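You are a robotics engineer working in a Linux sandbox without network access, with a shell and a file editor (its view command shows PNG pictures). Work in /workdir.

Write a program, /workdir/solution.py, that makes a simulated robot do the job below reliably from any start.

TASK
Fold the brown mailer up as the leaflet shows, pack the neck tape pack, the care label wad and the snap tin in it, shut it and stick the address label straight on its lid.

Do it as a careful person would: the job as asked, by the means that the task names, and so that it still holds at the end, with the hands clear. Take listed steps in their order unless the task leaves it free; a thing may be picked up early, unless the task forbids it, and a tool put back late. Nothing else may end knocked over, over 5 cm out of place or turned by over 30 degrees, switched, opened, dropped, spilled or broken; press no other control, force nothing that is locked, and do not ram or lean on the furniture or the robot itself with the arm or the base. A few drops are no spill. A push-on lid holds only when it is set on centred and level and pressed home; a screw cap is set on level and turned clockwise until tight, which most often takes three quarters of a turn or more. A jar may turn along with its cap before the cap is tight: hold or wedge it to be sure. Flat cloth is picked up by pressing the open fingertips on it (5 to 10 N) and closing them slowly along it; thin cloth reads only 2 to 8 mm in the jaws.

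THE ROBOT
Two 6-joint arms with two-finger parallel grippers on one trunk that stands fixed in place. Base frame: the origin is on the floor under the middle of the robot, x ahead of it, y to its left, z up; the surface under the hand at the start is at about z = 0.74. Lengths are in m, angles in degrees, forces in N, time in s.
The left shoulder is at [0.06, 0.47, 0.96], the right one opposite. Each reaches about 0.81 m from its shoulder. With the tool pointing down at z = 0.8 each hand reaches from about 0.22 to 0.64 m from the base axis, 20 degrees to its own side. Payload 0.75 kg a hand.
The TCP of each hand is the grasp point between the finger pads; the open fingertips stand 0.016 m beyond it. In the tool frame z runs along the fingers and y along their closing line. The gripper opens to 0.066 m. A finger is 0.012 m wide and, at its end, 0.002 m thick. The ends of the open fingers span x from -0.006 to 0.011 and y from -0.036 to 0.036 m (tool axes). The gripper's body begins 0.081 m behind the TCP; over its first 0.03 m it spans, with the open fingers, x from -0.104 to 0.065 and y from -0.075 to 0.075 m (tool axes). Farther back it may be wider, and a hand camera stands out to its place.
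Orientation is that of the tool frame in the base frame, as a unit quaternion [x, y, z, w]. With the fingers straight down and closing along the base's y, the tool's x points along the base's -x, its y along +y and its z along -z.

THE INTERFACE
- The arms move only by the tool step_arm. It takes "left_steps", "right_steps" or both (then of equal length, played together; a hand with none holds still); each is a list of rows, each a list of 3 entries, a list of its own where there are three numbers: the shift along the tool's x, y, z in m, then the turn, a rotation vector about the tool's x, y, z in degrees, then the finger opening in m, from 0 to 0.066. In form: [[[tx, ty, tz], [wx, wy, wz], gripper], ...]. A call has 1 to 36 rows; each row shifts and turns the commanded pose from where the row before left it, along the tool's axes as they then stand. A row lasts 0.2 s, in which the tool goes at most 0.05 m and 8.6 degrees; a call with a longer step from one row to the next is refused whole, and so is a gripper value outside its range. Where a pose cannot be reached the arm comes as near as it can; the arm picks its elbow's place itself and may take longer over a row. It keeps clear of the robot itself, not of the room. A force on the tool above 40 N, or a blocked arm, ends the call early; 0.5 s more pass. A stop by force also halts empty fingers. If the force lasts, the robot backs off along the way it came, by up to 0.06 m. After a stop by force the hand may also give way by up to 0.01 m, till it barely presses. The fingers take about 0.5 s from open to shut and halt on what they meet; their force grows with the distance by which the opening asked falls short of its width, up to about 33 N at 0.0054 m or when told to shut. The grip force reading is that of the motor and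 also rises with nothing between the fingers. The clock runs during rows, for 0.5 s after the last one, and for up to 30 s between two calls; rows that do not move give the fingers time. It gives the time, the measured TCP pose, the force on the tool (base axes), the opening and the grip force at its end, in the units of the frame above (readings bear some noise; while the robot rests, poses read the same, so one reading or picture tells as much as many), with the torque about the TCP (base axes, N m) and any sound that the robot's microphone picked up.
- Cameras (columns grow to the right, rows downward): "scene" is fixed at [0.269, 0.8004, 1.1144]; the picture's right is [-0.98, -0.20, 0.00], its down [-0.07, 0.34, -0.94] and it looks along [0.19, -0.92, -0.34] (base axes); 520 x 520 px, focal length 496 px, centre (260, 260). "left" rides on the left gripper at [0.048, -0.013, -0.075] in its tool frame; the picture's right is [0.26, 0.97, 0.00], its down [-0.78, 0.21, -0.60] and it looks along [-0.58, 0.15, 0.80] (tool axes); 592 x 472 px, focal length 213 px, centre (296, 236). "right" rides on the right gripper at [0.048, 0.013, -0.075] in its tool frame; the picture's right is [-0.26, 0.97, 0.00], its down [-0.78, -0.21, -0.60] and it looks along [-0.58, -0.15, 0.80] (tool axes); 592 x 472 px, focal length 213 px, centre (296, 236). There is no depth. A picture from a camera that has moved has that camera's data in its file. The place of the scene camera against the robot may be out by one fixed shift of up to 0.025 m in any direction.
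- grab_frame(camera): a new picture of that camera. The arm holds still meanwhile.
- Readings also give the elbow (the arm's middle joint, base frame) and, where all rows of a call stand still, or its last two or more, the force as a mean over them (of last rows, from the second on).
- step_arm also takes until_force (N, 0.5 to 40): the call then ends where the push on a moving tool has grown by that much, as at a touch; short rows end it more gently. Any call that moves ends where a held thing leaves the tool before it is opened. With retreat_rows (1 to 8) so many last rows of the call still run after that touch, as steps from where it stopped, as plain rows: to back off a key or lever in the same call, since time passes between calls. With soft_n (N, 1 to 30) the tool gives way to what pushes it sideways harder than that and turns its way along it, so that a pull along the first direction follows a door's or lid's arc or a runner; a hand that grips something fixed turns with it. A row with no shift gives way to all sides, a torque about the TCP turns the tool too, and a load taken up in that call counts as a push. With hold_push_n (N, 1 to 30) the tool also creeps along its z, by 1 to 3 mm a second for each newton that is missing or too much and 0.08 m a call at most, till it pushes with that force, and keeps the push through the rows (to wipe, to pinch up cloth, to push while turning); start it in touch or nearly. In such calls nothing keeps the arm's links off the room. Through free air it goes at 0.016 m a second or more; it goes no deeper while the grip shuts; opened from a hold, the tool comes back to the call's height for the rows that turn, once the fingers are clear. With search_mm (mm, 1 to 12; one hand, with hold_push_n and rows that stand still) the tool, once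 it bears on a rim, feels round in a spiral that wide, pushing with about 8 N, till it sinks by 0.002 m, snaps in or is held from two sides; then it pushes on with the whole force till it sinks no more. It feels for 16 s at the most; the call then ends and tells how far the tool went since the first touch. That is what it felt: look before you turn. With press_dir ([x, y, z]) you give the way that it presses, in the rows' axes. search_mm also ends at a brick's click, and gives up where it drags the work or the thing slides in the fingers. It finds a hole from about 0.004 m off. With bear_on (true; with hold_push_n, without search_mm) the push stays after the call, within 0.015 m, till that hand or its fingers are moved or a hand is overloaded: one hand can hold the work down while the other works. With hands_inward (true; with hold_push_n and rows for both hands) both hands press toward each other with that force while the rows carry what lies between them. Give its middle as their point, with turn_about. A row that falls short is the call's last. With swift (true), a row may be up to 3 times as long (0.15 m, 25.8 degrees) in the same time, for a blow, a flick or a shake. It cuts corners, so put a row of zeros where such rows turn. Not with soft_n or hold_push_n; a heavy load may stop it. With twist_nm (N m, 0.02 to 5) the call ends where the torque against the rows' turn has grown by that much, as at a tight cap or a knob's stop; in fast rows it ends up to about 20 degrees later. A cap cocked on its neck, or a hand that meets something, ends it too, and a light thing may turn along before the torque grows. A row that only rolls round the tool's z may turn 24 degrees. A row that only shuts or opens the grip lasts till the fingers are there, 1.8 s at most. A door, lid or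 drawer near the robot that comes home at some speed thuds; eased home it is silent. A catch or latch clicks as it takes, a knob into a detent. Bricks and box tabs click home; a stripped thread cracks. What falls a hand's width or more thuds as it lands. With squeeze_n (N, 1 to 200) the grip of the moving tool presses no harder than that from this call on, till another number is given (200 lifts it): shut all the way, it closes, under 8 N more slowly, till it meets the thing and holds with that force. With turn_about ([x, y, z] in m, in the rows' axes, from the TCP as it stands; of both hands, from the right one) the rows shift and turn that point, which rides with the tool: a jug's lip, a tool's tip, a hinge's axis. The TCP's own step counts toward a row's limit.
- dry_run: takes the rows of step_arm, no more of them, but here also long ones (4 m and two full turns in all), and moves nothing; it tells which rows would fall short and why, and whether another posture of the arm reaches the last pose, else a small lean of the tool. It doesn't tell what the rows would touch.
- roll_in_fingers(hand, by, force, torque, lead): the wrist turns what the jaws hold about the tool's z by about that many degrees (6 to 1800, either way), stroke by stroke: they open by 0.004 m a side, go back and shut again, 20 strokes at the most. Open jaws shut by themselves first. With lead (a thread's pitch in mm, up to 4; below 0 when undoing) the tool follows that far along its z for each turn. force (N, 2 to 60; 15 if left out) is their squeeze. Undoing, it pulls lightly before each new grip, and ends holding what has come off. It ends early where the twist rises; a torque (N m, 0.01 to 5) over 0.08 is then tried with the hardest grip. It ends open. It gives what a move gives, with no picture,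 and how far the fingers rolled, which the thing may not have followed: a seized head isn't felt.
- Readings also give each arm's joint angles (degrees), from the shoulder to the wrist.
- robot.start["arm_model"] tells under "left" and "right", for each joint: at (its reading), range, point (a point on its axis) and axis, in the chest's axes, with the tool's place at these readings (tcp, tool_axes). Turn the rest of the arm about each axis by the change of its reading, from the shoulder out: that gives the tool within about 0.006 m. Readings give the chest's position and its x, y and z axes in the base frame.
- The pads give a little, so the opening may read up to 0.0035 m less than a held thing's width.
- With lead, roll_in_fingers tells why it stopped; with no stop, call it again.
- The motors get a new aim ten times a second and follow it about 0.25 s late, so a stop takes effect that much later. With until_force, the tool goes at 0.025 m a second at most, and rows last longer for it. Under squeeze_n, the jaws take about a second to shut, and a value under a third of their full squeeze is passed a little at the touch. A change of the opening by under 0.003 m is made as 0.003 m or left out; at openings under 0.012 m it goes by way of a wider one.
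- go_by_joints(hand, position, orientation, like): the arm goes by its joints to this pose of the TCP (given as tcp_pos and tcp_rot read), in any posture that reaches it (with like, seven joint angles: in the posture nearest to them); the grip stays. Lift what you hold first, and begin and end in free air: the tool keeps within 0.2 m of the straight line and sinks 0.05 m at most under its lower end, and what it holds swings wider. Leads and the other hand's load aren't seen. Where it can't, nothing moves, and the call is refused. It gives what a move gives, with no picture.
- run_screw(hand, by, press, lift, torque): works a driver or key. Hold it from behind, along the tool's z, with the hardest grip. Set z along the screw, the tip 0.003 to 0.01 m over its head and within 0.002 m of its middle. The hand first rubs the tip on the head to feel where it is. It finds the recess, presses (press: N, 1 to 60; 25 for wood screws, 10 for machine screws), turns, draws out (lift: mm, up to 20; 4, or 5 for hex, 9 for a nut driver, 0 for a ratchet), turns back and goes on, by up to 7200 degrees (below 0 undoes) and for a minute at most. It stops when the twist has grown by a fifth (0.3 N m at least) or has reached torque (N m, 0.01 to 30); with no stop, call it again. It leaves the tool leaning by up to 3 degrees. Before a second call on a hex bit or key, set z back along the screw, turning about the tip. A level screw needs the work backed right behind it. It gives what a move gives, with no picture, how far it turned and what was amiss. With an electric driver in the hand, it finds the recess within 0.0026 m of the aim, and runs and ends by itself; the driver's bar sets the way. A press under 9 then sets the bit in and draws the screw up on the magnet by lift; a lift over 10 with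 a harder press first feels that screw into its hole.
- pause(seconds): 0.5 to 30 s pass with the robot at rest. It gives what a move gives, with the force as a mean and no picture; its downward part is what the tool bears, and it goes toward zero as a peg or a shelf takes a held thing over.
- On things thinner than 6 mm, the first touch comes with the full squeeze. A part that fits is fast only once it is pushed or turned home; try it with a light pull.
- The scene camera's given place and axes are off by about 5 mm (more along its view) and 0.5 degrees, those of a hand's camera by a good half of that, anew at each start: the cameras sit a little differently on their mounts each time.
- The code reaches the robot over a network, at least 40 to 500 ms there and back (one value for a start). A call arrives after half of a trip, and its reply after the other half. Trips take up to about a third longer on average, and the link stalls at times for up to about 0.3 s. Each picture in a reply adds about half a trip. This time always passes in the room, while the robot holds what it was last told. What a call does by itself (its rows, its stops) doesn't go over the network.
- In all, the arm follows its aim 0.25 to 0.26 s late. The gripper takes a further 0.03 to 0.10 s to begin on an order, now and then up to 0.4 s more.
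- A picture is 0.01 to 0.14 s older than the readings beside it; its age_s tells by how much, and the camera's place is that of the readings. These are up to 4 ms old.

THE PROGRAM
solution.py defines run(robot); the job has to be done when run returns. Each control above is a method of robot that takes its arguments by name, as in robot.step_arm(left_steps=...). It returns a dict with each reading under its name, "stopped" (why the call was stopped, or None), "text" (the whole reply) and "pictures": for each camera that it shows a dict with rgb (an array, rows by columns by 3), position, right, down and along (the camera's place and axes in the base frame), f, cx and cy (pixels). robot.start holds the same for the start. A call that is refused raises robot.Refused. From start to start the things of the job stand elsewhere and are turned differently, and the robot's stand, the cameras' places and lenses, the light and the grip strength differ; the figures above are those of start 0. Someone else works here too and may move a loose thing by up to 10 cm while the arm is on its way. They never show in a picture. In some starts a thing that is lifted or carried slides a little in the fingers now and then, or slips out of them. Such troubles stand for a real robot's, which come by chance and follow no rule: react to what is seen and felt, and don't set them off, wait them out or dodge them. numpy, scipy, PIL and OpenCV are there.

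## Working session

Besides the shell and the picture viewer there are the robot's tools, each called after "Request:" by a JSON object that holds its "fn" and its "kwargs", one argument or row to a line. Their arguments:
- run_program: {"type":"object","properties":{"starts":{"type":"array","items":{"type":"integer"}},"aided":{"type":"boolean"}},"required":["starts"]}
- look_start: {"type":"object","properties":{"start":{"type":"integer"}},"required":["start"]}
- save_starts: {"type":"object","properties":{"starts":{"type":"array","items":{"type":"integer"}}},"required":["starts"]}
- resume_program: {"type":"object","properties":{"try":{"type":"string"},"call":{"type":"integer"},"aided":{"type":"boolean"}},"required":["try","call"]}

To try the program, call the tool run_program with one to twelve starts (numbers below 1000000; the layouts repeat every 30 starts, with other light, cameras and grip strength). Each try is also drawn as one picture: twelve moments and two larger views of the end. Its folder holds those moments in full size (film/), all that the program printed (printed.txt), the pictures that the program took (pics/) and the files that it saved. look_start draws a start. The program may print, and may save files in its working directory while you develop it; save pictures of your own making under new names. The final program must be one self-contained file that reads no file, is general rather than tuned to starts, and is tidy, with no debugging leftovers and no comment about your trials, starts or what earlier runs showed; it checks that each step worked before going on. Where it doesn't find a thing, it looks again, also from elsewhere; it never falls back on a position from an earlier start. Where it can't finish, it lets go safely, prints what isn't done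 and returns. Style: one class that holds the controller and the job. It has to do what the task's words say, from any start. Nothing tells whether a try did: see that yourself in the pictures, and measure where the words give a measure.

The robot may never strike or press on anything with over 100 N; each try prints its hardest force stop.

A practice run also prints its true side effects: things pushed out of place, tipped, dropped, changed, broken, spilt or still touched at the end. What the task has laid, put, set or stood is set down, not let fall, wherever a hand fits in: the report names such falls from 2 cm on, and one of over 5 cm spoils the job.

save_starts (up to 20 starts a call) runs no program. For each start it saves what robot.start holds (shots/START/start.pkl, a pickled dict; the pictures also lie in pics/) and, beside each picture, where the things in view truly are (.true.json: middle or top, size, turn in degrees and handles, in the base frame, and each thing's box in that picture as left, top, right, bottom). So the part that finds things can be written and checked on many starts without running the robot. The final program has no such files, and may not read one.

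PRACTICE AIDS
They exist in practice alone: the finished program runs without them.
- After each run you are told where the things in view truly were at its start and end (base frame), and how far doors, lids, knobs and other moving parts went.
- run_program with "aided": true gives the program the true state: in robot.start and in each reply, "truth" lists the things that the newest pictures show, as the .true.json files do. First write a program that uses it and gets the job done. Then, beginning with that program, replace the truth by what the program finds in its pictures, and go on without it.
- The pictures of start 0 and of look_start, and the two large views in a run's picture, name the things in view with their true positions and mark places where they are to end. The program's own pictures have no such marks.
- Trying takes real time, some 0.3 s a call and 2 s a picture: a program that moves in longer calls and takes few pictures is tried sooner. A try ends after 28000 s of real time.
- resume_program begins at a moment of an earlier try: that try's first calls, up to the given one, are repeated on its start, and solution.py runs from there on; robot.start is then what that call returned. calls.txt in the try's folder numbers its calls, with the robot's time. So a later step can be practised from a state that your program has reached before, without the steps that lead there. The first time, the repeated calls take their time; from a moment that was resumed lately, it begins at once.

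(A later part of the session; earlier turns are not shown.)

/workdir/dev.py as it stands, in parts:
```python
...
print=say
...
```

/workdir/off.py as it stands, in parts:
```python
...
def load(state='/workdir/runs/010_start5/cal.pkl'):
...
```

```bash
cd /workdir && for f in e10 e18 e19 e21 e22 e23 e24 e25 e26; do echo "=== $f"; cat $f.py; done; cat off.py design.py
```

```text
=== e10
def run(robot):
    j=Dev(robot,'/workdir/runs/010_start5/cal.pkl')
    j.hold('right',178,-30,j.F('right',55,45),force=15,w=10)
    def W(lean,side=0,roll=0): return rz(j.box[2])@ry(-side)@rx(-lean)@DOWN@rz(roll)
    def go(pts,R=W(14,8),gap=0.04,**k): return j.fgo('left',pts,R,gap,1,**k)
    U=183; D=8; H=7; w0=2
    go([(U,141,60)]); go([(U,141,w0+5)]); j.settle('left')
    go([(U,141,w0),(U,141,w0,None,(0,0,-D))],speed=0.02,free=False,wait=1); w0=j.fin[2]
    go([(U,135,w0,None,(0,-H,-D))],speed=0.02,free=False,wait=1)
    def arc(a,h,d=0,r=53.5): return (U,81.6+r*np.cos(np.radians(a)),w0+r*np.sin(np.radians(a)),None,-h*np.array([0,np.cos(np.radians(a)),np.sin(np.radians(a))])-(0,0,d))
    go([arc(0,H,D*.6),arc(0,H,D*.3),arc(0,H),arc(3,H)]+[arc(a,H) for a in (10,20,30,40,50,60,68)],speed=0.05,free=False); j.snap('68','left')
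    go([arc(62,0,0,70)],speed=0.05,free=False,wait=1); j.snap('off','left')
    if j.spy.truth['left lid wing']['now']<15: return
    j.go('right',(178,-30,50)); j.hold('right',-20,-135,j.F('right',80,15),force=10,w=7)
    go([(U,150,40)],W(52)); go([(U,145,6)],W(52)); go([(U,108,6)],W(52),speed=0.05); j.snap('under','left')
    j.mark('wing')
    def lid(a,r=U-56.6,v=108): return (56.6+r*np.cos(np.radians(a)),v,4+r*np.sin(np.radians(a)),W(52,0,a*0.9))
    go([lid(a) for a in (10,20,30)],speed=0.08); j.snap('30','left','scene')
    go([lid(a) for a in (45,60)],speed=0.08); j.snap('60','scene')
    go([lid(a) for a in (75,90)],speed=0.08); j.snap('90','scene')
    go([lid(a) for a in (105,120)],speed=0.08); j.snap('120','left','scene')
    go([lid(a) for a in (105,90)]+[lid(90,v=160)],speed=0.08); j.snap('off','left','scene')
    j.mark('end')
=== e18
def run(robot):
    j=Dev(robot,'/workdir/runs/025_start5/back2.pkl'); j.angles.update(back=0,lid=0)
    L,R='left','right'
    j.press_on(R,pose((-20,45,4),facing(-10,30,90)),14)
    U=170
    def fork(v,a,lift=2,roll=None): return pose((56.6+(U-56.6)*cos(a),v,lift+(U-56.6)*sin(a)),facing(-90,52,90+(0.95*a if roll is None else roll)),40,finger=-1)
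    j.reach(L,fork(160,0,50)); j.play(L,fork(145,0,6)); j.play(L,fork(98,0,6),speed=0.05)
    j.play(L,fork(88,7,roll=0),fork(76,14),*[fork(66,a) for a in (22,30,45,60,75,90,100)],speed=0.08,wait=1); j.snap('100',L)
    def pin(b,skew=33,gap=0,up=0.0): return shifted(j.riding(pose((U,66,1.5),pointing((-sin(skew),-cos(skew),0),np.array((1.,0,0))),gap),'lid',{'back':b}),UP*up)
    j.play(L,pin(92,gap=40),speed=0.05); say('gap',j.grip(L,0)); j.snap('pinch',L)
    j.let_up(R); j.reach(R,pose((-30,270,150),facing(-75,40,0),66))
    j.mark('pinched')
    j.play(L,pin(100,up=0.003),speed=0.05); j.box=np.array([0.385,0.04,0]); j.play(L,pin(110,up=0.003),speed=0.05); j.snap('carried',R)
    for top in (135,143,150):
        j.play(L,*[pin(b,up=0.003) for b in (120,130,top)],speed=0.08,wait=1); j.snap(f'at{top}',R)
        j.play(L,*[pin(b,up=0.012) for b in (130,110,90,70)],speed=0.1,wait=2); j.snap(f'rest',R)
    j.play(L,pin(60),pin(52),speed=0.05,wait=1); j.snap('tipped',R,'scene'); j.mark('tipped')
=== e19
def run(robot):
    j=Dev(robot,'/workdir/runs/036_start5/tipped.pkl')
    L,R='left','right'; U=170
    def pin(b,skew=33,gap=0,up=0.0): return shifted(j.riding(pose((U,66,1.5),pointing((-sin(skew),-cos(skew),0),np.array((1.,0,0))),gap),'lid',{'back':b}),UP*up)
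    j.play(L,pin(55,up=0.03)); j.box=np.array([0.345,0.06,0]); j.play(L,pin(50,up=0.045),pin(33,up=0.055),speed=0.06,wait=2)
    j.angles.update(back=62,floor=30,lift=55,lid=0)
    def wall(tilt,f,lift=0,gap=0,r=-100): return j.riding(pose((r,40,1.5),pointing((cos(12),-sin(12),0),np.array((0,1.,0))),gap),'front',{'floor':tilt,'front':f,'lift':lift})
    a=wall(30,0,55,66); a=a._replace(turn=wall(30,15).turn)
    j.reach(R,drawn_back(a,0.06)); vs=j.snap('before',R,L)
    say(j.fit_mailer(vs,('floor','back','lift'),radii=(30,20,12,6,3,2)),j.box,{k:round(v,1) for k,v in j.angles.items() if v})
    t,l=j.angles['floor'],j.angles['lift']
    a=wall(t,0,l,66)._replace(turn=wall(t,10).turn)
    j.play(R,drawn_back(a,0.04),a,speed=0.06); say('gap',j.grip(R,0)); j.snap('grasp',R)
    j.grip(L,0.04); j.move({L:shifted(drawn_back(j.aim[L],0.09),UP*0.01)},speed=0.06); j.snap('free',L)
    j.reach(L,pose((0,260,150),facing(-75,40,0),0))
    j.box=np.array([0.39,0.04,0])
    j.play(R,wall(t,28,10),wall(t*0.7,45,-1),wall(t*0.35,62,-2),wall(0,90,-1),speed=0.06); j.snap('90',L)
    j.play(R,wall(0,100),wall(0,115),speed=0.06); j.snap('115',L)
    j.play(R,wall(0,100),wall(0,80),wall(0,72,1),speed=0.06); j.grip(R,0.04); j.move({R:drawn_back(j.aim[R],0.05)})
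    j.angles.update(floor=0,lift=0,front=48,back=75)
    j.view('front',('front','back','lid')); j.mark('front')
    j.press_on(L,pose((-15,165,4),facing(-90,15,60)),12)
    def push(b): return j.touching(pose(j.riding(pose((-104,12,0),DOWN),'front',{'front':b}).p*1000,facing(-15,10,-15),60),'front',{'front':b})
    b0=j.angles['front']-10
    j.reach(R,shifted(push(b0),UP*0.04+(-0.005,0,0))); j.play(R,push(b0),speed=0.05)
    for top in (140,150):
        j.play(R,*[push(b) for b in np.linspace(b0+10,top,8)],speed=0.06,wait=1,free=False); j.snap(f'at{top}',R,L)
        b0=60; j.play(R,*[push(b) for b in np.linspace(top,b0,6)],speed=0.08,wait=2); j.snap('rest',R)
    j.move({R:shifted(j.aim[R],UP*0.06)}); j.let_up(L)
    j.view('front2',('front','back','lid'),front=80); j.mark('front2')
=== e21
def run(robot):
    j=Dev(robot,'/workdir/runs/038_start5/front2.pkl'); j.box=np.array([0.4015,0.045,2.8]); j.angles.update(back=64,lid=0)
    L,R='left','right'
    j.press_on(L,pose((-15,165,4),facing(-90,15,0),60),14)
    def push(b): return j.touching(pose(j.riding(pose((-104,12,0),DOWN),'front',{'front':b}).p*1000,facing(-15,10,-15),60),'front',{'front':b})
    b0=j.angles['front']-8
    j.reach(R,shifted(push(b0),UP*0.04+(-0.003,0,0))); j.play(R,push(b0),speed=0.05)
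    for top in (155,163,171,179):
        j.play(R,*[push(b) for b in np.linspace(b0+10,top,8)],speed=0.06,wait=1,free=False); j.snap(f'at{top}',R)
        b0=70; j.play(R,*[push(b) for b in np.linspace(top,b0,6)],speed=0.08,wait=2); j.snap('rest',R)
        if j.spy.truth['front wall']['now']>87: break
    j.move({R:shifted(j.aim[R],UP*0.06)}); j.let_up(L)
    j.view('front3',('front','back','lid'),front=88); j.mark('front3')
    j.press_on(R,pose((0,150,4),facing(-90,25,0),50),12)
    T=facing(-90,5,0); f=1 if T[0,1]>0 else -1
    def ear(du,v,gap=45,w=22): return pose((-56.6+du,v,w),T,gap,finger=f)
    j.reach(L,ear(-26,128,w=90)); j.play(L,ear(-26,128))
    j.play(L,ear(0,126),ear(16,114),speed=0.05); j.snap('a',L)
    j.play(L,ear(28,98),speed=0.05); j.snap('b',L)
    for g in (24,18,12,6):
        j.play(L,ear(30,82),ear(26,68),speed=0.05)
        j.play(L,ear(g-2,68,g),speed=0.02,wait=2); j.snap(f'g{g}',L); say('gap',j.reading['left_finger_gap'])
        j.play(L,ear(26,68),ear(30,82),ear(30,100),ear(25,120),speed=0.05,wait=1); j.snap('rest',L)
        if j.spy.truth['left front ear']['now']>84: break
        j.play(L,ear(28,98),speed=0.05)
    j.play(L,ear(25,125,w=90)); j.let_up(R); j.mark('ear1')
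=== e22
def run(robot):
    j=Dev(robot,'/workdir/runs/038_start5/front2.pkl'); j.box=np.array([0.4015,0.045,2.8]); j.angles.update(back=64,lid=0)
    L,R='left','right'
    j.press_on(L,pose((-15,165,4),facing(-90,15,0),60),14)
    def push(b): return j.touching(pose(j.riding(pose((-104,12,0),DOWN),'front',{'front':b}).p*1000,facing(-15,10,-15),60),'front',{'front':b})
    b0=j.angles['front']-8
    j.reach(R,shifted(push(b0),UP*0.04+(-0.003,0,0))); j.play(R,push(b0),speed=0.05)
    def cycle(top,hold,n=1):
        for i in range(n):
            j.play(R,*[push(b) for b in np.linspace(80,top,6)],speed=0.08,wait=1,free=False)
            if i==n-1:
                j.snap(f'at{top}',R)
                for k in range(hold): j.reading=j.robot.pause(seconds=15)
                if hold: j.snap(f'held{hold*15}',R)
            j.play(R,*[push(b) for b in np.linspace(top,66,6)],speed=0.08,wait=2)
        j.snap('rest',R)
    cycle(140,0); cycle(140,0,4); cycle(140,1); cycle(140,2); cycle(140,4)
    j.reading=j.robot.pause(seconds=30); j.snap('later',R)
=== e23
def run(robot):
    j=Dev(robot,'/workdir/runs/040_start5/front3.pkl'); j.box=np.array([0.4195,0.051,8.7]); j.angles.update(back=64,lid=0,front=83); j.angles['left wing']=16
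    L,R='left','right'
    j.press_on(R,pose((-12,35,4),facing(-90,25,0),40),15)
    def ear(wall,e,heading,lean=50,r=38,w=20,tilt=None):
        s=1 if wall=='back' else -1; name=f'left {wall} ear'
        A={**j.angles,name:e}
        if tilt is not None: A[wall]=tilt
        return j.touching(pose(j.riding(pose((s*(56.6+w),90+r,0),DOWN),name,A).p*1000,facing(heading,lean)),name,A)
    for wall,hs in (('back',(-100,-95,-60)),('front',(-80,-85,-105))):
        s=1 if wall=='back' else -1
        h=lambda e:np.interp(e,(0,80,140),hs)
        a=shifted(ear(wall,0,h(0)),(s*0.008,0,0))
        j.reach(L,drawn_back(a,0.06)); j.play(L,a,speed=0.06); j.snap('start',L)
        j.play(L,*[ear(wall,e,h(e)) for e in (0,15,30,45)],speed=0.05,free=False); j.snap('45',L)
        j.play(L,*[ear(wall,e,h(e)) for e in (60,75,90)],speed=0.05,free=False); j.snap('90',L)
        j.play(L,*[ear(wall,e,h(e)) for e in (105,120,135)],speed=0.05,free=False); j.snap('135',L)
        j.play(L,*[ear(wall,e,h(e)) for e in (150,)],speed=0.05,free=False); j.reading=j.robot.pause(seconds=8); j.snap('150',L)
        j.play(L,*[ear(wall,e,h(e)) for e in (130,110,90,70)],speed=0.06); j.move({L:drawn_back(j.aim[L],0.07)}); j.snap('rest',L)
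        j.angles[f'left {wall} ear']=80
    j.mark('ears')
=== e24
def run(robot):
    j=Dev(robot,'/workdir/runs/040_start5/front3.pkl'); j.box=np.array([0.4205,0.052,8.7]); j.angles.update(back=64,lid=0,front=83); j.angles['left wing']=16
    L,R='left','right'
    hold=pose((-15,20,4),facing(-90,20,0),55)
    j.press_on(R,hold,15)
    j.box=np.array([0.335,0.04,0]); j.play(R,pushing(hold,0,0,-15),speed=0.04,free=False,wait=2); j.let_up(R)
    j.view('dragged',('front','back','lid')); j.mark('dragged')
    j.press_on(R,pose((-15,70,4),facing(-90,28,0),55),15)
    def ear(wall,e,r=42,w=20):
        s=1 if wall=='back' else -1; name=f'left {wall} ear'
        A={**j.angles,name:e,wall:max(j.angles[wall],min(75,64+e/3))}
        return j.touching(pose(j.riding(pose((s*(56.6+w),90+r,0),DOWN),name,A).p*1000,facing(np.interp(e,(0,60,140),(-105,-95,-80)) if s>0 else -95,42,-80 if s>0 else -95)),name,A)
    for wall in ('back','front'):
        s=1 if wall=='back' else -1
        a=shifted(ear(wall,0),(s*0.008,0,0))
        j.reach(L,drawn_back(a,0.06)); j.play(L,a,speed=0.06); j.snap('start',L)
        j.play(L,*[ear(wall,e) for e in (0,15,30,45)],speed=0.05,free=False); j.snap('45',R)
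        j.play(L,*[ear(wall,e) for e in (60,75,90)],speed=0.05,free=False); j.snap('90',R)
        j.play(L,*[ear(wall,e) for e in (105,120,135,145)],speed=0.05,free=False); j.reading=j.robot.pause(seconds=8); j.snap('145',R)
        j.play(L,*[ear(wall,e) for e in (130,110,90,70)],speed=0.06); j.move({L:drawn_back(j.aim[L],0.07)}); j.snap('rest',R)
        j.angles[f'left {wall} ear']=80
    j.mark('ears')
=== e25
def run(robot):
    j=Dev(robot,'/workdir/runs/042_start5/ears.pkl'); j.true_angles()
    L,R='left','right'
    T=facing(-90,14,-90); D,H=8,7
    def at(v,w,push=(0,0,0),turn=T,gap=40): return pose((0,v,w),turn,gap,push,finger=1)
    j.reach(L,at(232,45)); v=j.snap('hover',L); say(j.box*(1000,1000,1)); j.fit_mailer(v); say(j.box*(1000,1000,1))
    j.play(L,at(230,7),speed=0.06); j.settle(L)
    j.play(L,at(230,2),at(230,2,(0,0,-D)),speed=0.02,free=False,wait=1)
    t,Rr=j.tip(L); w0=(j.to_box(t+Rr[:,1]*0.02)*1000)[2]; say('w0',w0)
    j.play(L,at(223.5,w0,(0,-H,-D)),speed=0.02,free=False,wait=1)
    def arc(a,h,d=0,r=63.5): return at(160+r*cos(a),w0+r*sin(a),(0,-h*cos(a),-h*sin(a)-d))
    j.play(L,arc(0,H,D*.6),arc(0,H,D*.3),arc(0,H),arc(3,H),*[arc(a,H) for a in (10,20,30)],speed=0.05,free=False); j.snap('30',L)
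    j.play(L,*[arc(a,H*0.7) for a in (40,50,60)],speed=0.05,free=False); j.snap('60',L)
    j.play(L,arc(55,0,0,85),speed=0.05,free=False,wait=1); j.snap('off',L,R); j.true_angles(); j.mark('pried')
    def grasp(o,t,gap=0,d=44,skew=0):
        A={'left outer':o,'left top':t/2,'left inner':t/2}
        return j.riding(pose((0,163.2+d,1.5),facing(-90,90,-90),gap),'left inner',A)
    F=facing(-90,40,-90)
    j.play(L,at(250,40,turn=F),at(245,6,turn=F),speed=0.08); j.play(L,at(208,8,turn=F),speed=0.05); j.snap('under',L)
    j.play(L,at(200,20,turn=F),at(192,35,turn=F),speed=0.05); j.snap('lifted',L)
    j.play(L,grasp(0,52,40),speed=0.05); say('gap',j.grip(L,0)); j.snap('pinch',L)
    j.play(L,grasp(15,45),grasp(30,40),grasp(45,35),speed=0.06,free=False); j.snap('45',R)
    j.play(L,grasp(60,28),grasp(75,20),speed=0.06,free=False); j.snap('75',R)
    j.play(L,grasp(90,10),speed=0.06,free=False,wait=2); j.snap('90',R,'scene'); j.mark('raised')
    j.play(L,grasp(75,20),grasp(60,28),speed=0.06,free=False); j.grip(L,0.05); j.move({L:drawn_back(j.aim[L],0.06)}); j.snap('rest',L,R); j.mark('rest')
=== e26
def run(robot):
    j=Dev(robot,'/workdir/runs/043_start5/rest.pkl'); j.true_angles()
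    L,R='left','right'
    def lead(v,w,lean,gap=66,push=(0,0,0)): return pose((0,v,w),facing(-90,lean,-90),gap,push,finger=-1)
    def roll(t,lean,d=38,out=96):
        v,w=86.3-d*sin(180-t)-1.5*cos(180-t),64.6-d*cos(180-t)+1.5*sin(180-t)
        return lead(v,w,lean,min(66,(out-v)/cos(lean)))
    j.play(L,lead(150,170,20),lead(195,150,30),lead(190,88,35),lead(170,88,35),speed=0.1); j.snap('start',R)
    j.play(L,lead(135,96,35),lead(100,100,35),speed=0.06,free=False); j.snap('a',L)
    j.play(L,lead(69,86,35),speed=0.06,free=False); j.snap('b',L)
    j.play(L,lead(55,76,34),roll(90,33),speed=0.06,free=False); j.snap('90',L,R)
    j.play(L,roll(105,29),roll(120,25),speed=0.04,free=False); j.snap('120',R)
    j.play(L,roll(135,20),roll(150,14),speed=0.04,free=False); j.snap('150',R); j.mark('r150')
    j.play(L,roll(160,9),roll(170,4),speed=0.03,free=False,wait=2); j.snap('170',L,R); say(j.reading['left_finger_gap'])
    j.play(L,roll(180,0),speed=0.03,free=False,wait=2); j.snap('180',R); say(j.reading['left_finger_gap']); j.mark('r180')
    say(j.grip(L,0)); j.snap('shut',R); j.mark('shut')
    say(j.grip(L,0.03)); j.snap('open',L,R)
import pickle,numpy as np,os
os.makedirs('/tmp/off',exist_ok=True)
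def load(state='/workdir/runs/010_start5/cal.pkl'):
    g={}
    src=''.join(open('/workdir/'+f).read() for f in ('src/a_head.py','src/b_arm.py','src/b2_room.py','src/c_see.py','src/d_job.py','dev.py'))
    src=src.replace("open('moves.pkl'","open('/tmp/off/moves.pkl'").replace("open('out.txt','w')","__import__('sys').stdout")
    exec(compile(src,'sol','exec'),g)
    class R: start={}; Refused=Exception
    return g,g['Dev'](R(),state)


def check(g,j,tag,aims,angles={}):
    from scipy.spatial.distance import cdist
    C=j.card_points(angles,j.box); names=list(g['PANELS']); P={}; o=tag+': '
    for h,a in aims.items():
        pts=j.hull(a); P[h]=pts; d=cdist(pts,C).min(0)
        near=sorted(((d[j.face[1]==i].min(),n) for i,n in enumerate(names)))[:3]
        q=j.joints_for(h,a.p,a.turn)
        o+=f"{h[0]} q={None if q is None else np.round(q).astype(int)} ease={j.comfort(h,a):.0f} low={1000*(pts[:,2].min()-0.74):.0f} "+' '.join(f'{k}:{v*1000:.0f}' for v,k in near if v<0.02)+' | '
    if len(P)==2: o+=f"hands {1000*cdist(*P.values()).min():.0f}"
    print(o)
def show(b,n=5):
    print(len(b))
    for x in b[:n]: print('   ',round(x[1]*1000),round(x[2]),np.array(x[3])*1000,x[4:7])
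"""offline search for tool orientations (left hand, box frame)"""
from off import *
import numpy as np
from scipy.spatial import cKDTree
from scipy.spatial.transform import Rotation as Ro
g,j=load('/workdir/runs/028_start5/drag.pkl')
globals().update({k:g[k] for k in ('Aim','rz','ry','rx','rot','pose','pointing','sin','cos','TABLE','UP','facing','FINGER','GRIPPER_BODY','PANELS','RANGES','moved','shifted','unit','DOWN')})
NAMES=list(PANELS)
def Rz(a): return Ro.from_euler('z',np.reshape(a,(-1,1)),degrees=True).as_matrix()
def Ry(a): return Ro.from_euler('y',np.reshape(a,(-1,1)),degrees=True).as_matrix()
def ik(P,R):
    w=P-R[:,:,2]*0.2157-np.array([0.06,0.47,0.96]); up=np.hypot(.06,.3); off=np.arctan2(.06,.3)
    c=((w**2).sum(1)-up**2-.09)/(2*up*.3); bad=abs(c)>1; c=np.clip(c,-1,1); b=np.arccos(c)
    ln=np.arctan2(np.hypot(w[:,0],w[:,1]),w[:,2])-np.arctan2(.3*np.sin(b),up+.3*c)
    wa,q1,q2=np.degrees([np.arctan2(w[:,1],w[:,0]),ln-off,b+off])
    m=np.transpose(Rz(wa)@Ry(q1+q2),(0,2,1))@R
    a,bb,cc=np.degrees([np.arctan2(m[:,1,2],m[:,0,2]),np.arccos(np.clip(m[:,2,2],-1,1)),np.arctan2(m[:,2,1],-m[:,2,0])])
    q=np.c_[-wa,q1,q2,-a,bb,-cc]
    e=np.minimum(np.minimum(q-RANGES[:,0],RANGES[:,1]-q).min(1),np.minimum(q2-25,bb-8)); e[bad]=-50
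    return q,e
BOXES=[(0.385,0.0,0),(0.385,0.07,8),(0.385,-0.06,-8)]
def grid(headings=range(-180,180,15),leans=(0,10,20,30,40,50,60,70),rolls=range(-180,180,15)):
    return np.array([(h,l,r) for l in leans for h in (headings if l else [-90]) for r in rolls],float)
def frames(G): return Rz(G[:,0])@Ry(-G[:,1])@DOWN@Rz(G[:,2])
def dense(angles):
    cells=np.argwhere(j.cover[::6,::6])*6
    pts=np.c_[(cells-(300,500))/2000,np.full(len(cells),0.0015)]; own=j.cover[tuple(cells.T)]-1
    return j.place_points(j.folded(angles),pts,own),own
def evaluate(G,point,angles,gap=0.0,finger=0,panel=None,inside=False,soft=(),others=None,boxes=None,side=1,extra=()):
    """point mm in box frame; side=-1: the right hand (all mirrored by the caller)"""
    R=frames(G); P=np.array(point)/1000-finger*R[:,:,1]*gap/2
    f=FINGER+(0,gap/2,0); f=np.vstack([f,f*(1,-1,1)])
    if panel:
        turn,shift=j.folded(angles)[panel]; flat=(P[:,None]+f@np.transpose(R,(0,2,1))-shift)@turn
        cells=np.clip(flat[...,:2]*2000+(300.5,500.5),0,999).astype(int); on=j.cover[cells[...,0],cells[...,1]]==NAMES.index(panel)+1
        d=0.003-np.where(on,flat[...,2],1).min(1) if inside else -np.where(on,flat[...,2],-1).max(1)
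        d=np.clip(d,-0.1,0.1); P=P+d[:,None]*turn[:,2]
    else: d=np.zeros(len(G))
    ease=np.full(len(G),99.);plinth=np.full(len(G),99.)
    body=P[:,None]+GRIPPER_BODY@np.transpose(R,(0,2,1)); fing=P[:,None]+f[f[:,2]<-0.02]@np.transpose(R,(0,2,1))
    for k,b in enumerate(boxes or BOXES):
        o=np.array([*b[:2],TABLE]); q,e=ik(P@rz(b[2]).T+o,rz(b[2])@R); ease=np.minimum(ease,e)
        if k==0: q0=q
        H=body@rz(b[2]).T+o; plinth=np.minimum(plinth,np.maximum(H[...,0]-0.19,H[...,2]-0.865).min(1)*1000)
    low=body[...,2].min(1)*1000
    ok=(ease>0)&(plinth>-5)&(low>8)&(fing[...,2].min(1)>0.004)
    cb=np.zeros(len(G));cf=np.zeros(len(G));co=np.full(len(G),99.)
    C,own=dense(angles)
    for a in extra:
        c,o=dense({**angles,**a}); C=np.vstack([C,c]); own=np.r_[own,o]
    cb[ok]=cKDTree(C).query(body[ok],distance_upper_bound=0.04,workers=2)[0].min(1).clip(0,0.04)*1000
    keep=~np.isin(own,[NAMES.index(n) for n in list(soft)+([panel] if panel else [])])
    cf[ok]=cKDTree(C[keep]).query(fing[ok],distance_upper_bound=0.03,workers=2)[0].min(1).clip(0,0.03)*1000
    if others is not None: co[ok]=cKDTree(others).query(np.concatenate([body,fing],1)[ok],distance_upper_bound=0.06,workers=2)[0].min(1).clip(0,0.06)*1000
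    return dict(ok=ok,ease=ease,plinth=plinth,low=low,cb=cb,cf=cf,co=co,d=abs(d)*1000,q=q0,P=P,R=R,G=G)
def score(E,low=50,dmax=25):
    m=np.c_[E['ease']/15,E['plinth']/20+0.2,E['low']/low,(E['cb']-5)/15,(E['cf']-3)/8,(E['co']-15)/25,2-E['d']/dmax].clip(-1,1)
    return np.where(E['ok'],m.min(1)*2+m.mean(1),-9)
def line(E,i,S): return f"{E['G'][i].astype(int)} S={S[i]:.2f} ease={E['ease'][i]:.0f} pl={E['plinth'][i]:.0f} low={E['low'][i]:.0f} body={E['cb'][i]:.0f} fing={E['cf'][i]:.0f} oth={E['co'][i]:.0f} d={E['d'][i]:.0f} q={E['q'][i].round().astype(int)}"
def best(Es,n=5,**k):
    """one orientation for all states"""
    Ss=[score(E,**k) for E in Es]; S=np.min(Ss,0)
    for i in np.argsort(-S)[:n]:
        w=int(np.argmin([s[i] for s in Ss])); print('  ',w,line(Es[w],i,Ss[w]))
def chain(Es,tags=None,weight=0.01,step=50,**k):
    Ss=[score(E,**k) for E in Es]; idx=[np.argsort(-S)[:900] for S in Ss]; cost=-Ss[0][idx[0]]; back=[]
    for t in range(1,len(Es)):
        A,B=Es[t-1]['R'][idx[t-1]].reshape(-1,9),Es[t]['R'][idx[t]].reshape(-1,9)
        ang=np.degrees(np.arccos(((A@B.T-1)/2).clip(-1,1))); dq=abs(Es[t-1]['q'][idx[t-1]][:,None]-Es[t]['q'][idx[t]][None]).max(2)
        c=cost[:,None]+weight*ang+(ang>step)*9+(dq>step*1.6)*9; back.append(c.argmin(0)); cost=c.min(0)-Ss[t][idx[t]]
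    i=cost.argmin(); path=[i]
    for b in back[::-1]: path.append(b[path[-1]])
    path=[idx[t][i] for t,i in enumerate(path[::-1])]
    for t,i in enumerate(path): print('  ',tags[t] if tags else t,line(Es[t],i,Ss[t]))
    return np.vstack([j.hull(Aim(Es[t]['P'][i],Es[t]['R'][i],0.0)) for t,i in enumerate(path)])
def on(panel,flat,angles):
    t,s=j.folded(angles)[panel]; return (t@(np.array(flat)/1000)+s)*1000
def mirror(angles): return {k.replace('left','X').replace('right','left').replace('X','right'):v for k,v in angles.items()}
```

View /workdir/start0/pics/000_scene.png

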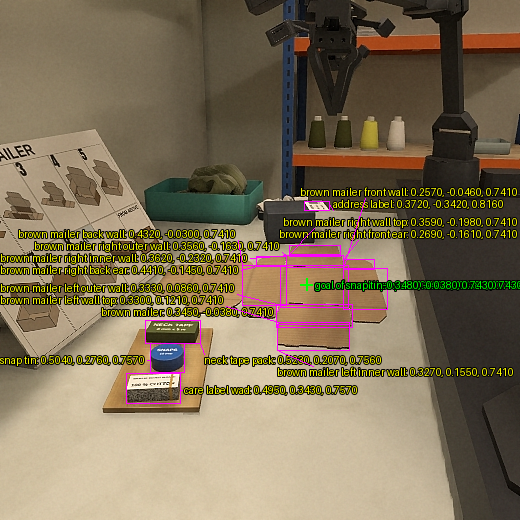

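```bash
cd /workdir && python3 -c "
import json,glob
d=json.load(open(sorted(glob.glob('shots/5/pics/*scene.true.json'))[0]))
d=d if isinstance(d,list) else d.get('things',d)
for t in d:
    if any(k in t['name'] for k in ('lid','label')) or t['name']=='brown mailer': print(t)
"; cat lay.py | head -40; ls runs | tail -3
```

```text
{'name': 'brown mailer', 'centre': [0.35, 0.013, 0.741], 'size': [0.186, 0.113, 0.003], 'yaw': -90.0, 'tilt': 0, 'foot_top_z': [0.74, 0.743], 'box': [207, 303, 302, 355]}
{'name': 'care label wad', 'centre': [0.531, 0.441, 0.757], 'size': [0.058, 0.028, 0.018], 'yaw': 138.0, 'tilt': 0, 'foot_top_z': [0.748, 0.766], 'box': [268, 240, 294, 252]}
{'name': 'address label', 'centre': [0.355, -0.283, 0.816], 'size': [0.089, 0.044, 0.0], 'yaw': -94.0, 'tilt': 0, 'foot_top_z': [0.815, 0.816], 'box': [289, 348, 353, 391]}
import json,glob,numpy as np,cv2
exec(open('src/a_head.py').read().split('class MailerJob')[0])
def things(s):
    T={}
    for f in glob.glob(f'shots/{s}/pics/*.true.json'):
        d=json.load(open(f))
        for t in (d if isinstance(d,list) else d.get('things',d.get('truth',[]))): T[t['name']]=t
    return T
if __name__=='__main__':
  ims=[];names=set()
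  for s in range(20):
    T=things(s); names|=set(T)
    im=np.full((330,480,3),255,np.uint8)
    def px(p): p=np.asarray(p); return np.round(np.stack([240-p[...,1]*400,330-(p[...,0]-0.05)*400],-1)).astype(np.int32)
    m=T['brown mailer']
    for P in PANELS.values(): cv2.polylines(im,[px(P.outline@rz(m['yaw']+90)[:2,:2].T+m['centre'][:2])],True,(40,100,160))
    for n,t in T.items():
        if n.startswith('brown') or 'size' not in t: continue
        c=np.array([[1,1],[1,-1],[-1,-1],[-1,1]])*np.array(t['size'][:2])/2
        cv2.polylines(im,[px(c@rz(t.get('yaw',0))[:2,:2].T+t['centre'][:2])],True,(0,0,0))
    cv2.line(im,tuple(px([0.15,1])),tuple(px([0.15,-1])),(0,0,255))
    for y in(.47,-.47): cv2.circle(im,tuple(px([0.06,y])),240,(0,200,0))
    cv2.putText(im,f"{s} {m['centre'][:2]} {m['yaw']+90:.0f}",(5,15),0,0.5,(0,0,0))
    ims.append(im)
  print([n for n in names if not n.startswith('brown')])
  cv2.imwrite('dbg/a.png',np.vstack([np.hstack(ims[i:i+4]) for i in range(0,20,4)]))
043_start5
044_start5
045_start5
```

```bash
cd /workdir && python3 lay.py; python3 -c "
import pickle
d=pickle.load(open('runs/043_start5/rest.pkl','rb'))
for k,t in d['truth'].items():
    if k in('lid','tuck flap','left lid wing','left inner wall','left wall top','left outer wall','back wall'): print(t)
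"; ls runs/045_start5; cat runs/045_start5/printed.txt | head
```

```text
['neck tape pack', 'snap tin', 'care label wad', 'trim board', 'address label', 'label feeder']
{'name': 'brown mailer back wall', 'centre': [0.417, 0.04, 0.77], 'moves': 'turns', 'axis': [-0.04, -1.0, 0.0], 'pivot': [0.402, 0.041, 0.742], 'now': 62.4, 'shut_open': [90.0, 0.0], 'n': 262}
{'name': 'brown mailer left outer wall', 'centre': [0.351, 0.157, 0.765], 'moves': 'turns', 'axis': [1.0, -0.04, 0.0], 'pivot': [0.35, 0.136, 0.742], 'now': 49.1, 'shut_open': [90.0, 0.0], 'n': 259}
{'name': 'brown mailer left inner wall', 'centre': [0.352, 0.198, 0.818], 'handles': [[0.353, 0.207, 0.84]], 'moves': 'turns', 'axis': [1.0, -0.04, 0.0], 'pivot': [0.352, 0.187, 0.789], 'now': 19.5, 'shut_open': [90.0, 0.0], 'n': 262}
{'name': 'brown mailer left wall top', 'centre': [0.352, 0.185, 0.787], 'moves': 'turns', 'axis': [1.0, -0.04, 0.0], 'pivot': [0.352, 0.182, 0.784], 'now': 5.7, 'shut_open': [90.0, 0.0], 'n': 262}
{'name': 'brown mailer lid', 'centre': [0.458, 0.039, 0.847], 'moves': 'turns', 'axis': [-0.05, -1.0, 0.0], 'pivot': [0.433, 0.04, 0.798], 'now': -0.5, 'shut_open': [90.0, 0.0], 'n': 203}
{'name': 'brown mailer left lid wing', 'centre': [0.453, 0.142, 0.85], 'handles': [[0.452, 0.163, 0.864]], 'moves': 'turns', 'axis': [0.45, -0.02, 0.89], 'pivot': [0.459, 0.12, 0.845], 'now': 21.1, 'shut_open': [90.0, 0.0], 'n': 262}
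{'name': 'brown mailer tuck flap', 'centre': [0.567, 0.051, 0.849], 'handles': [[0.585, 0.051, 0.858]], 'moves': 'turns', 'axis': [0.01, -1.0, 0.02], 'pivot': [0.541, 0.051, 0.838], 'now': 0.6, 'shut_open': [90.0, 0.0], 'n': 124}
calls.txt
film
film.png
moves.pkl
out.txt
pics
printed.txt
r150.pkl
r180.pkl
s001.png
s002.png
s003.png
s004.png
s005.png
s006.png
s007.png
s008.png
s009.png
s010.png
s011.png
s012.png
s013.png
shut.pkl
solution.py
```

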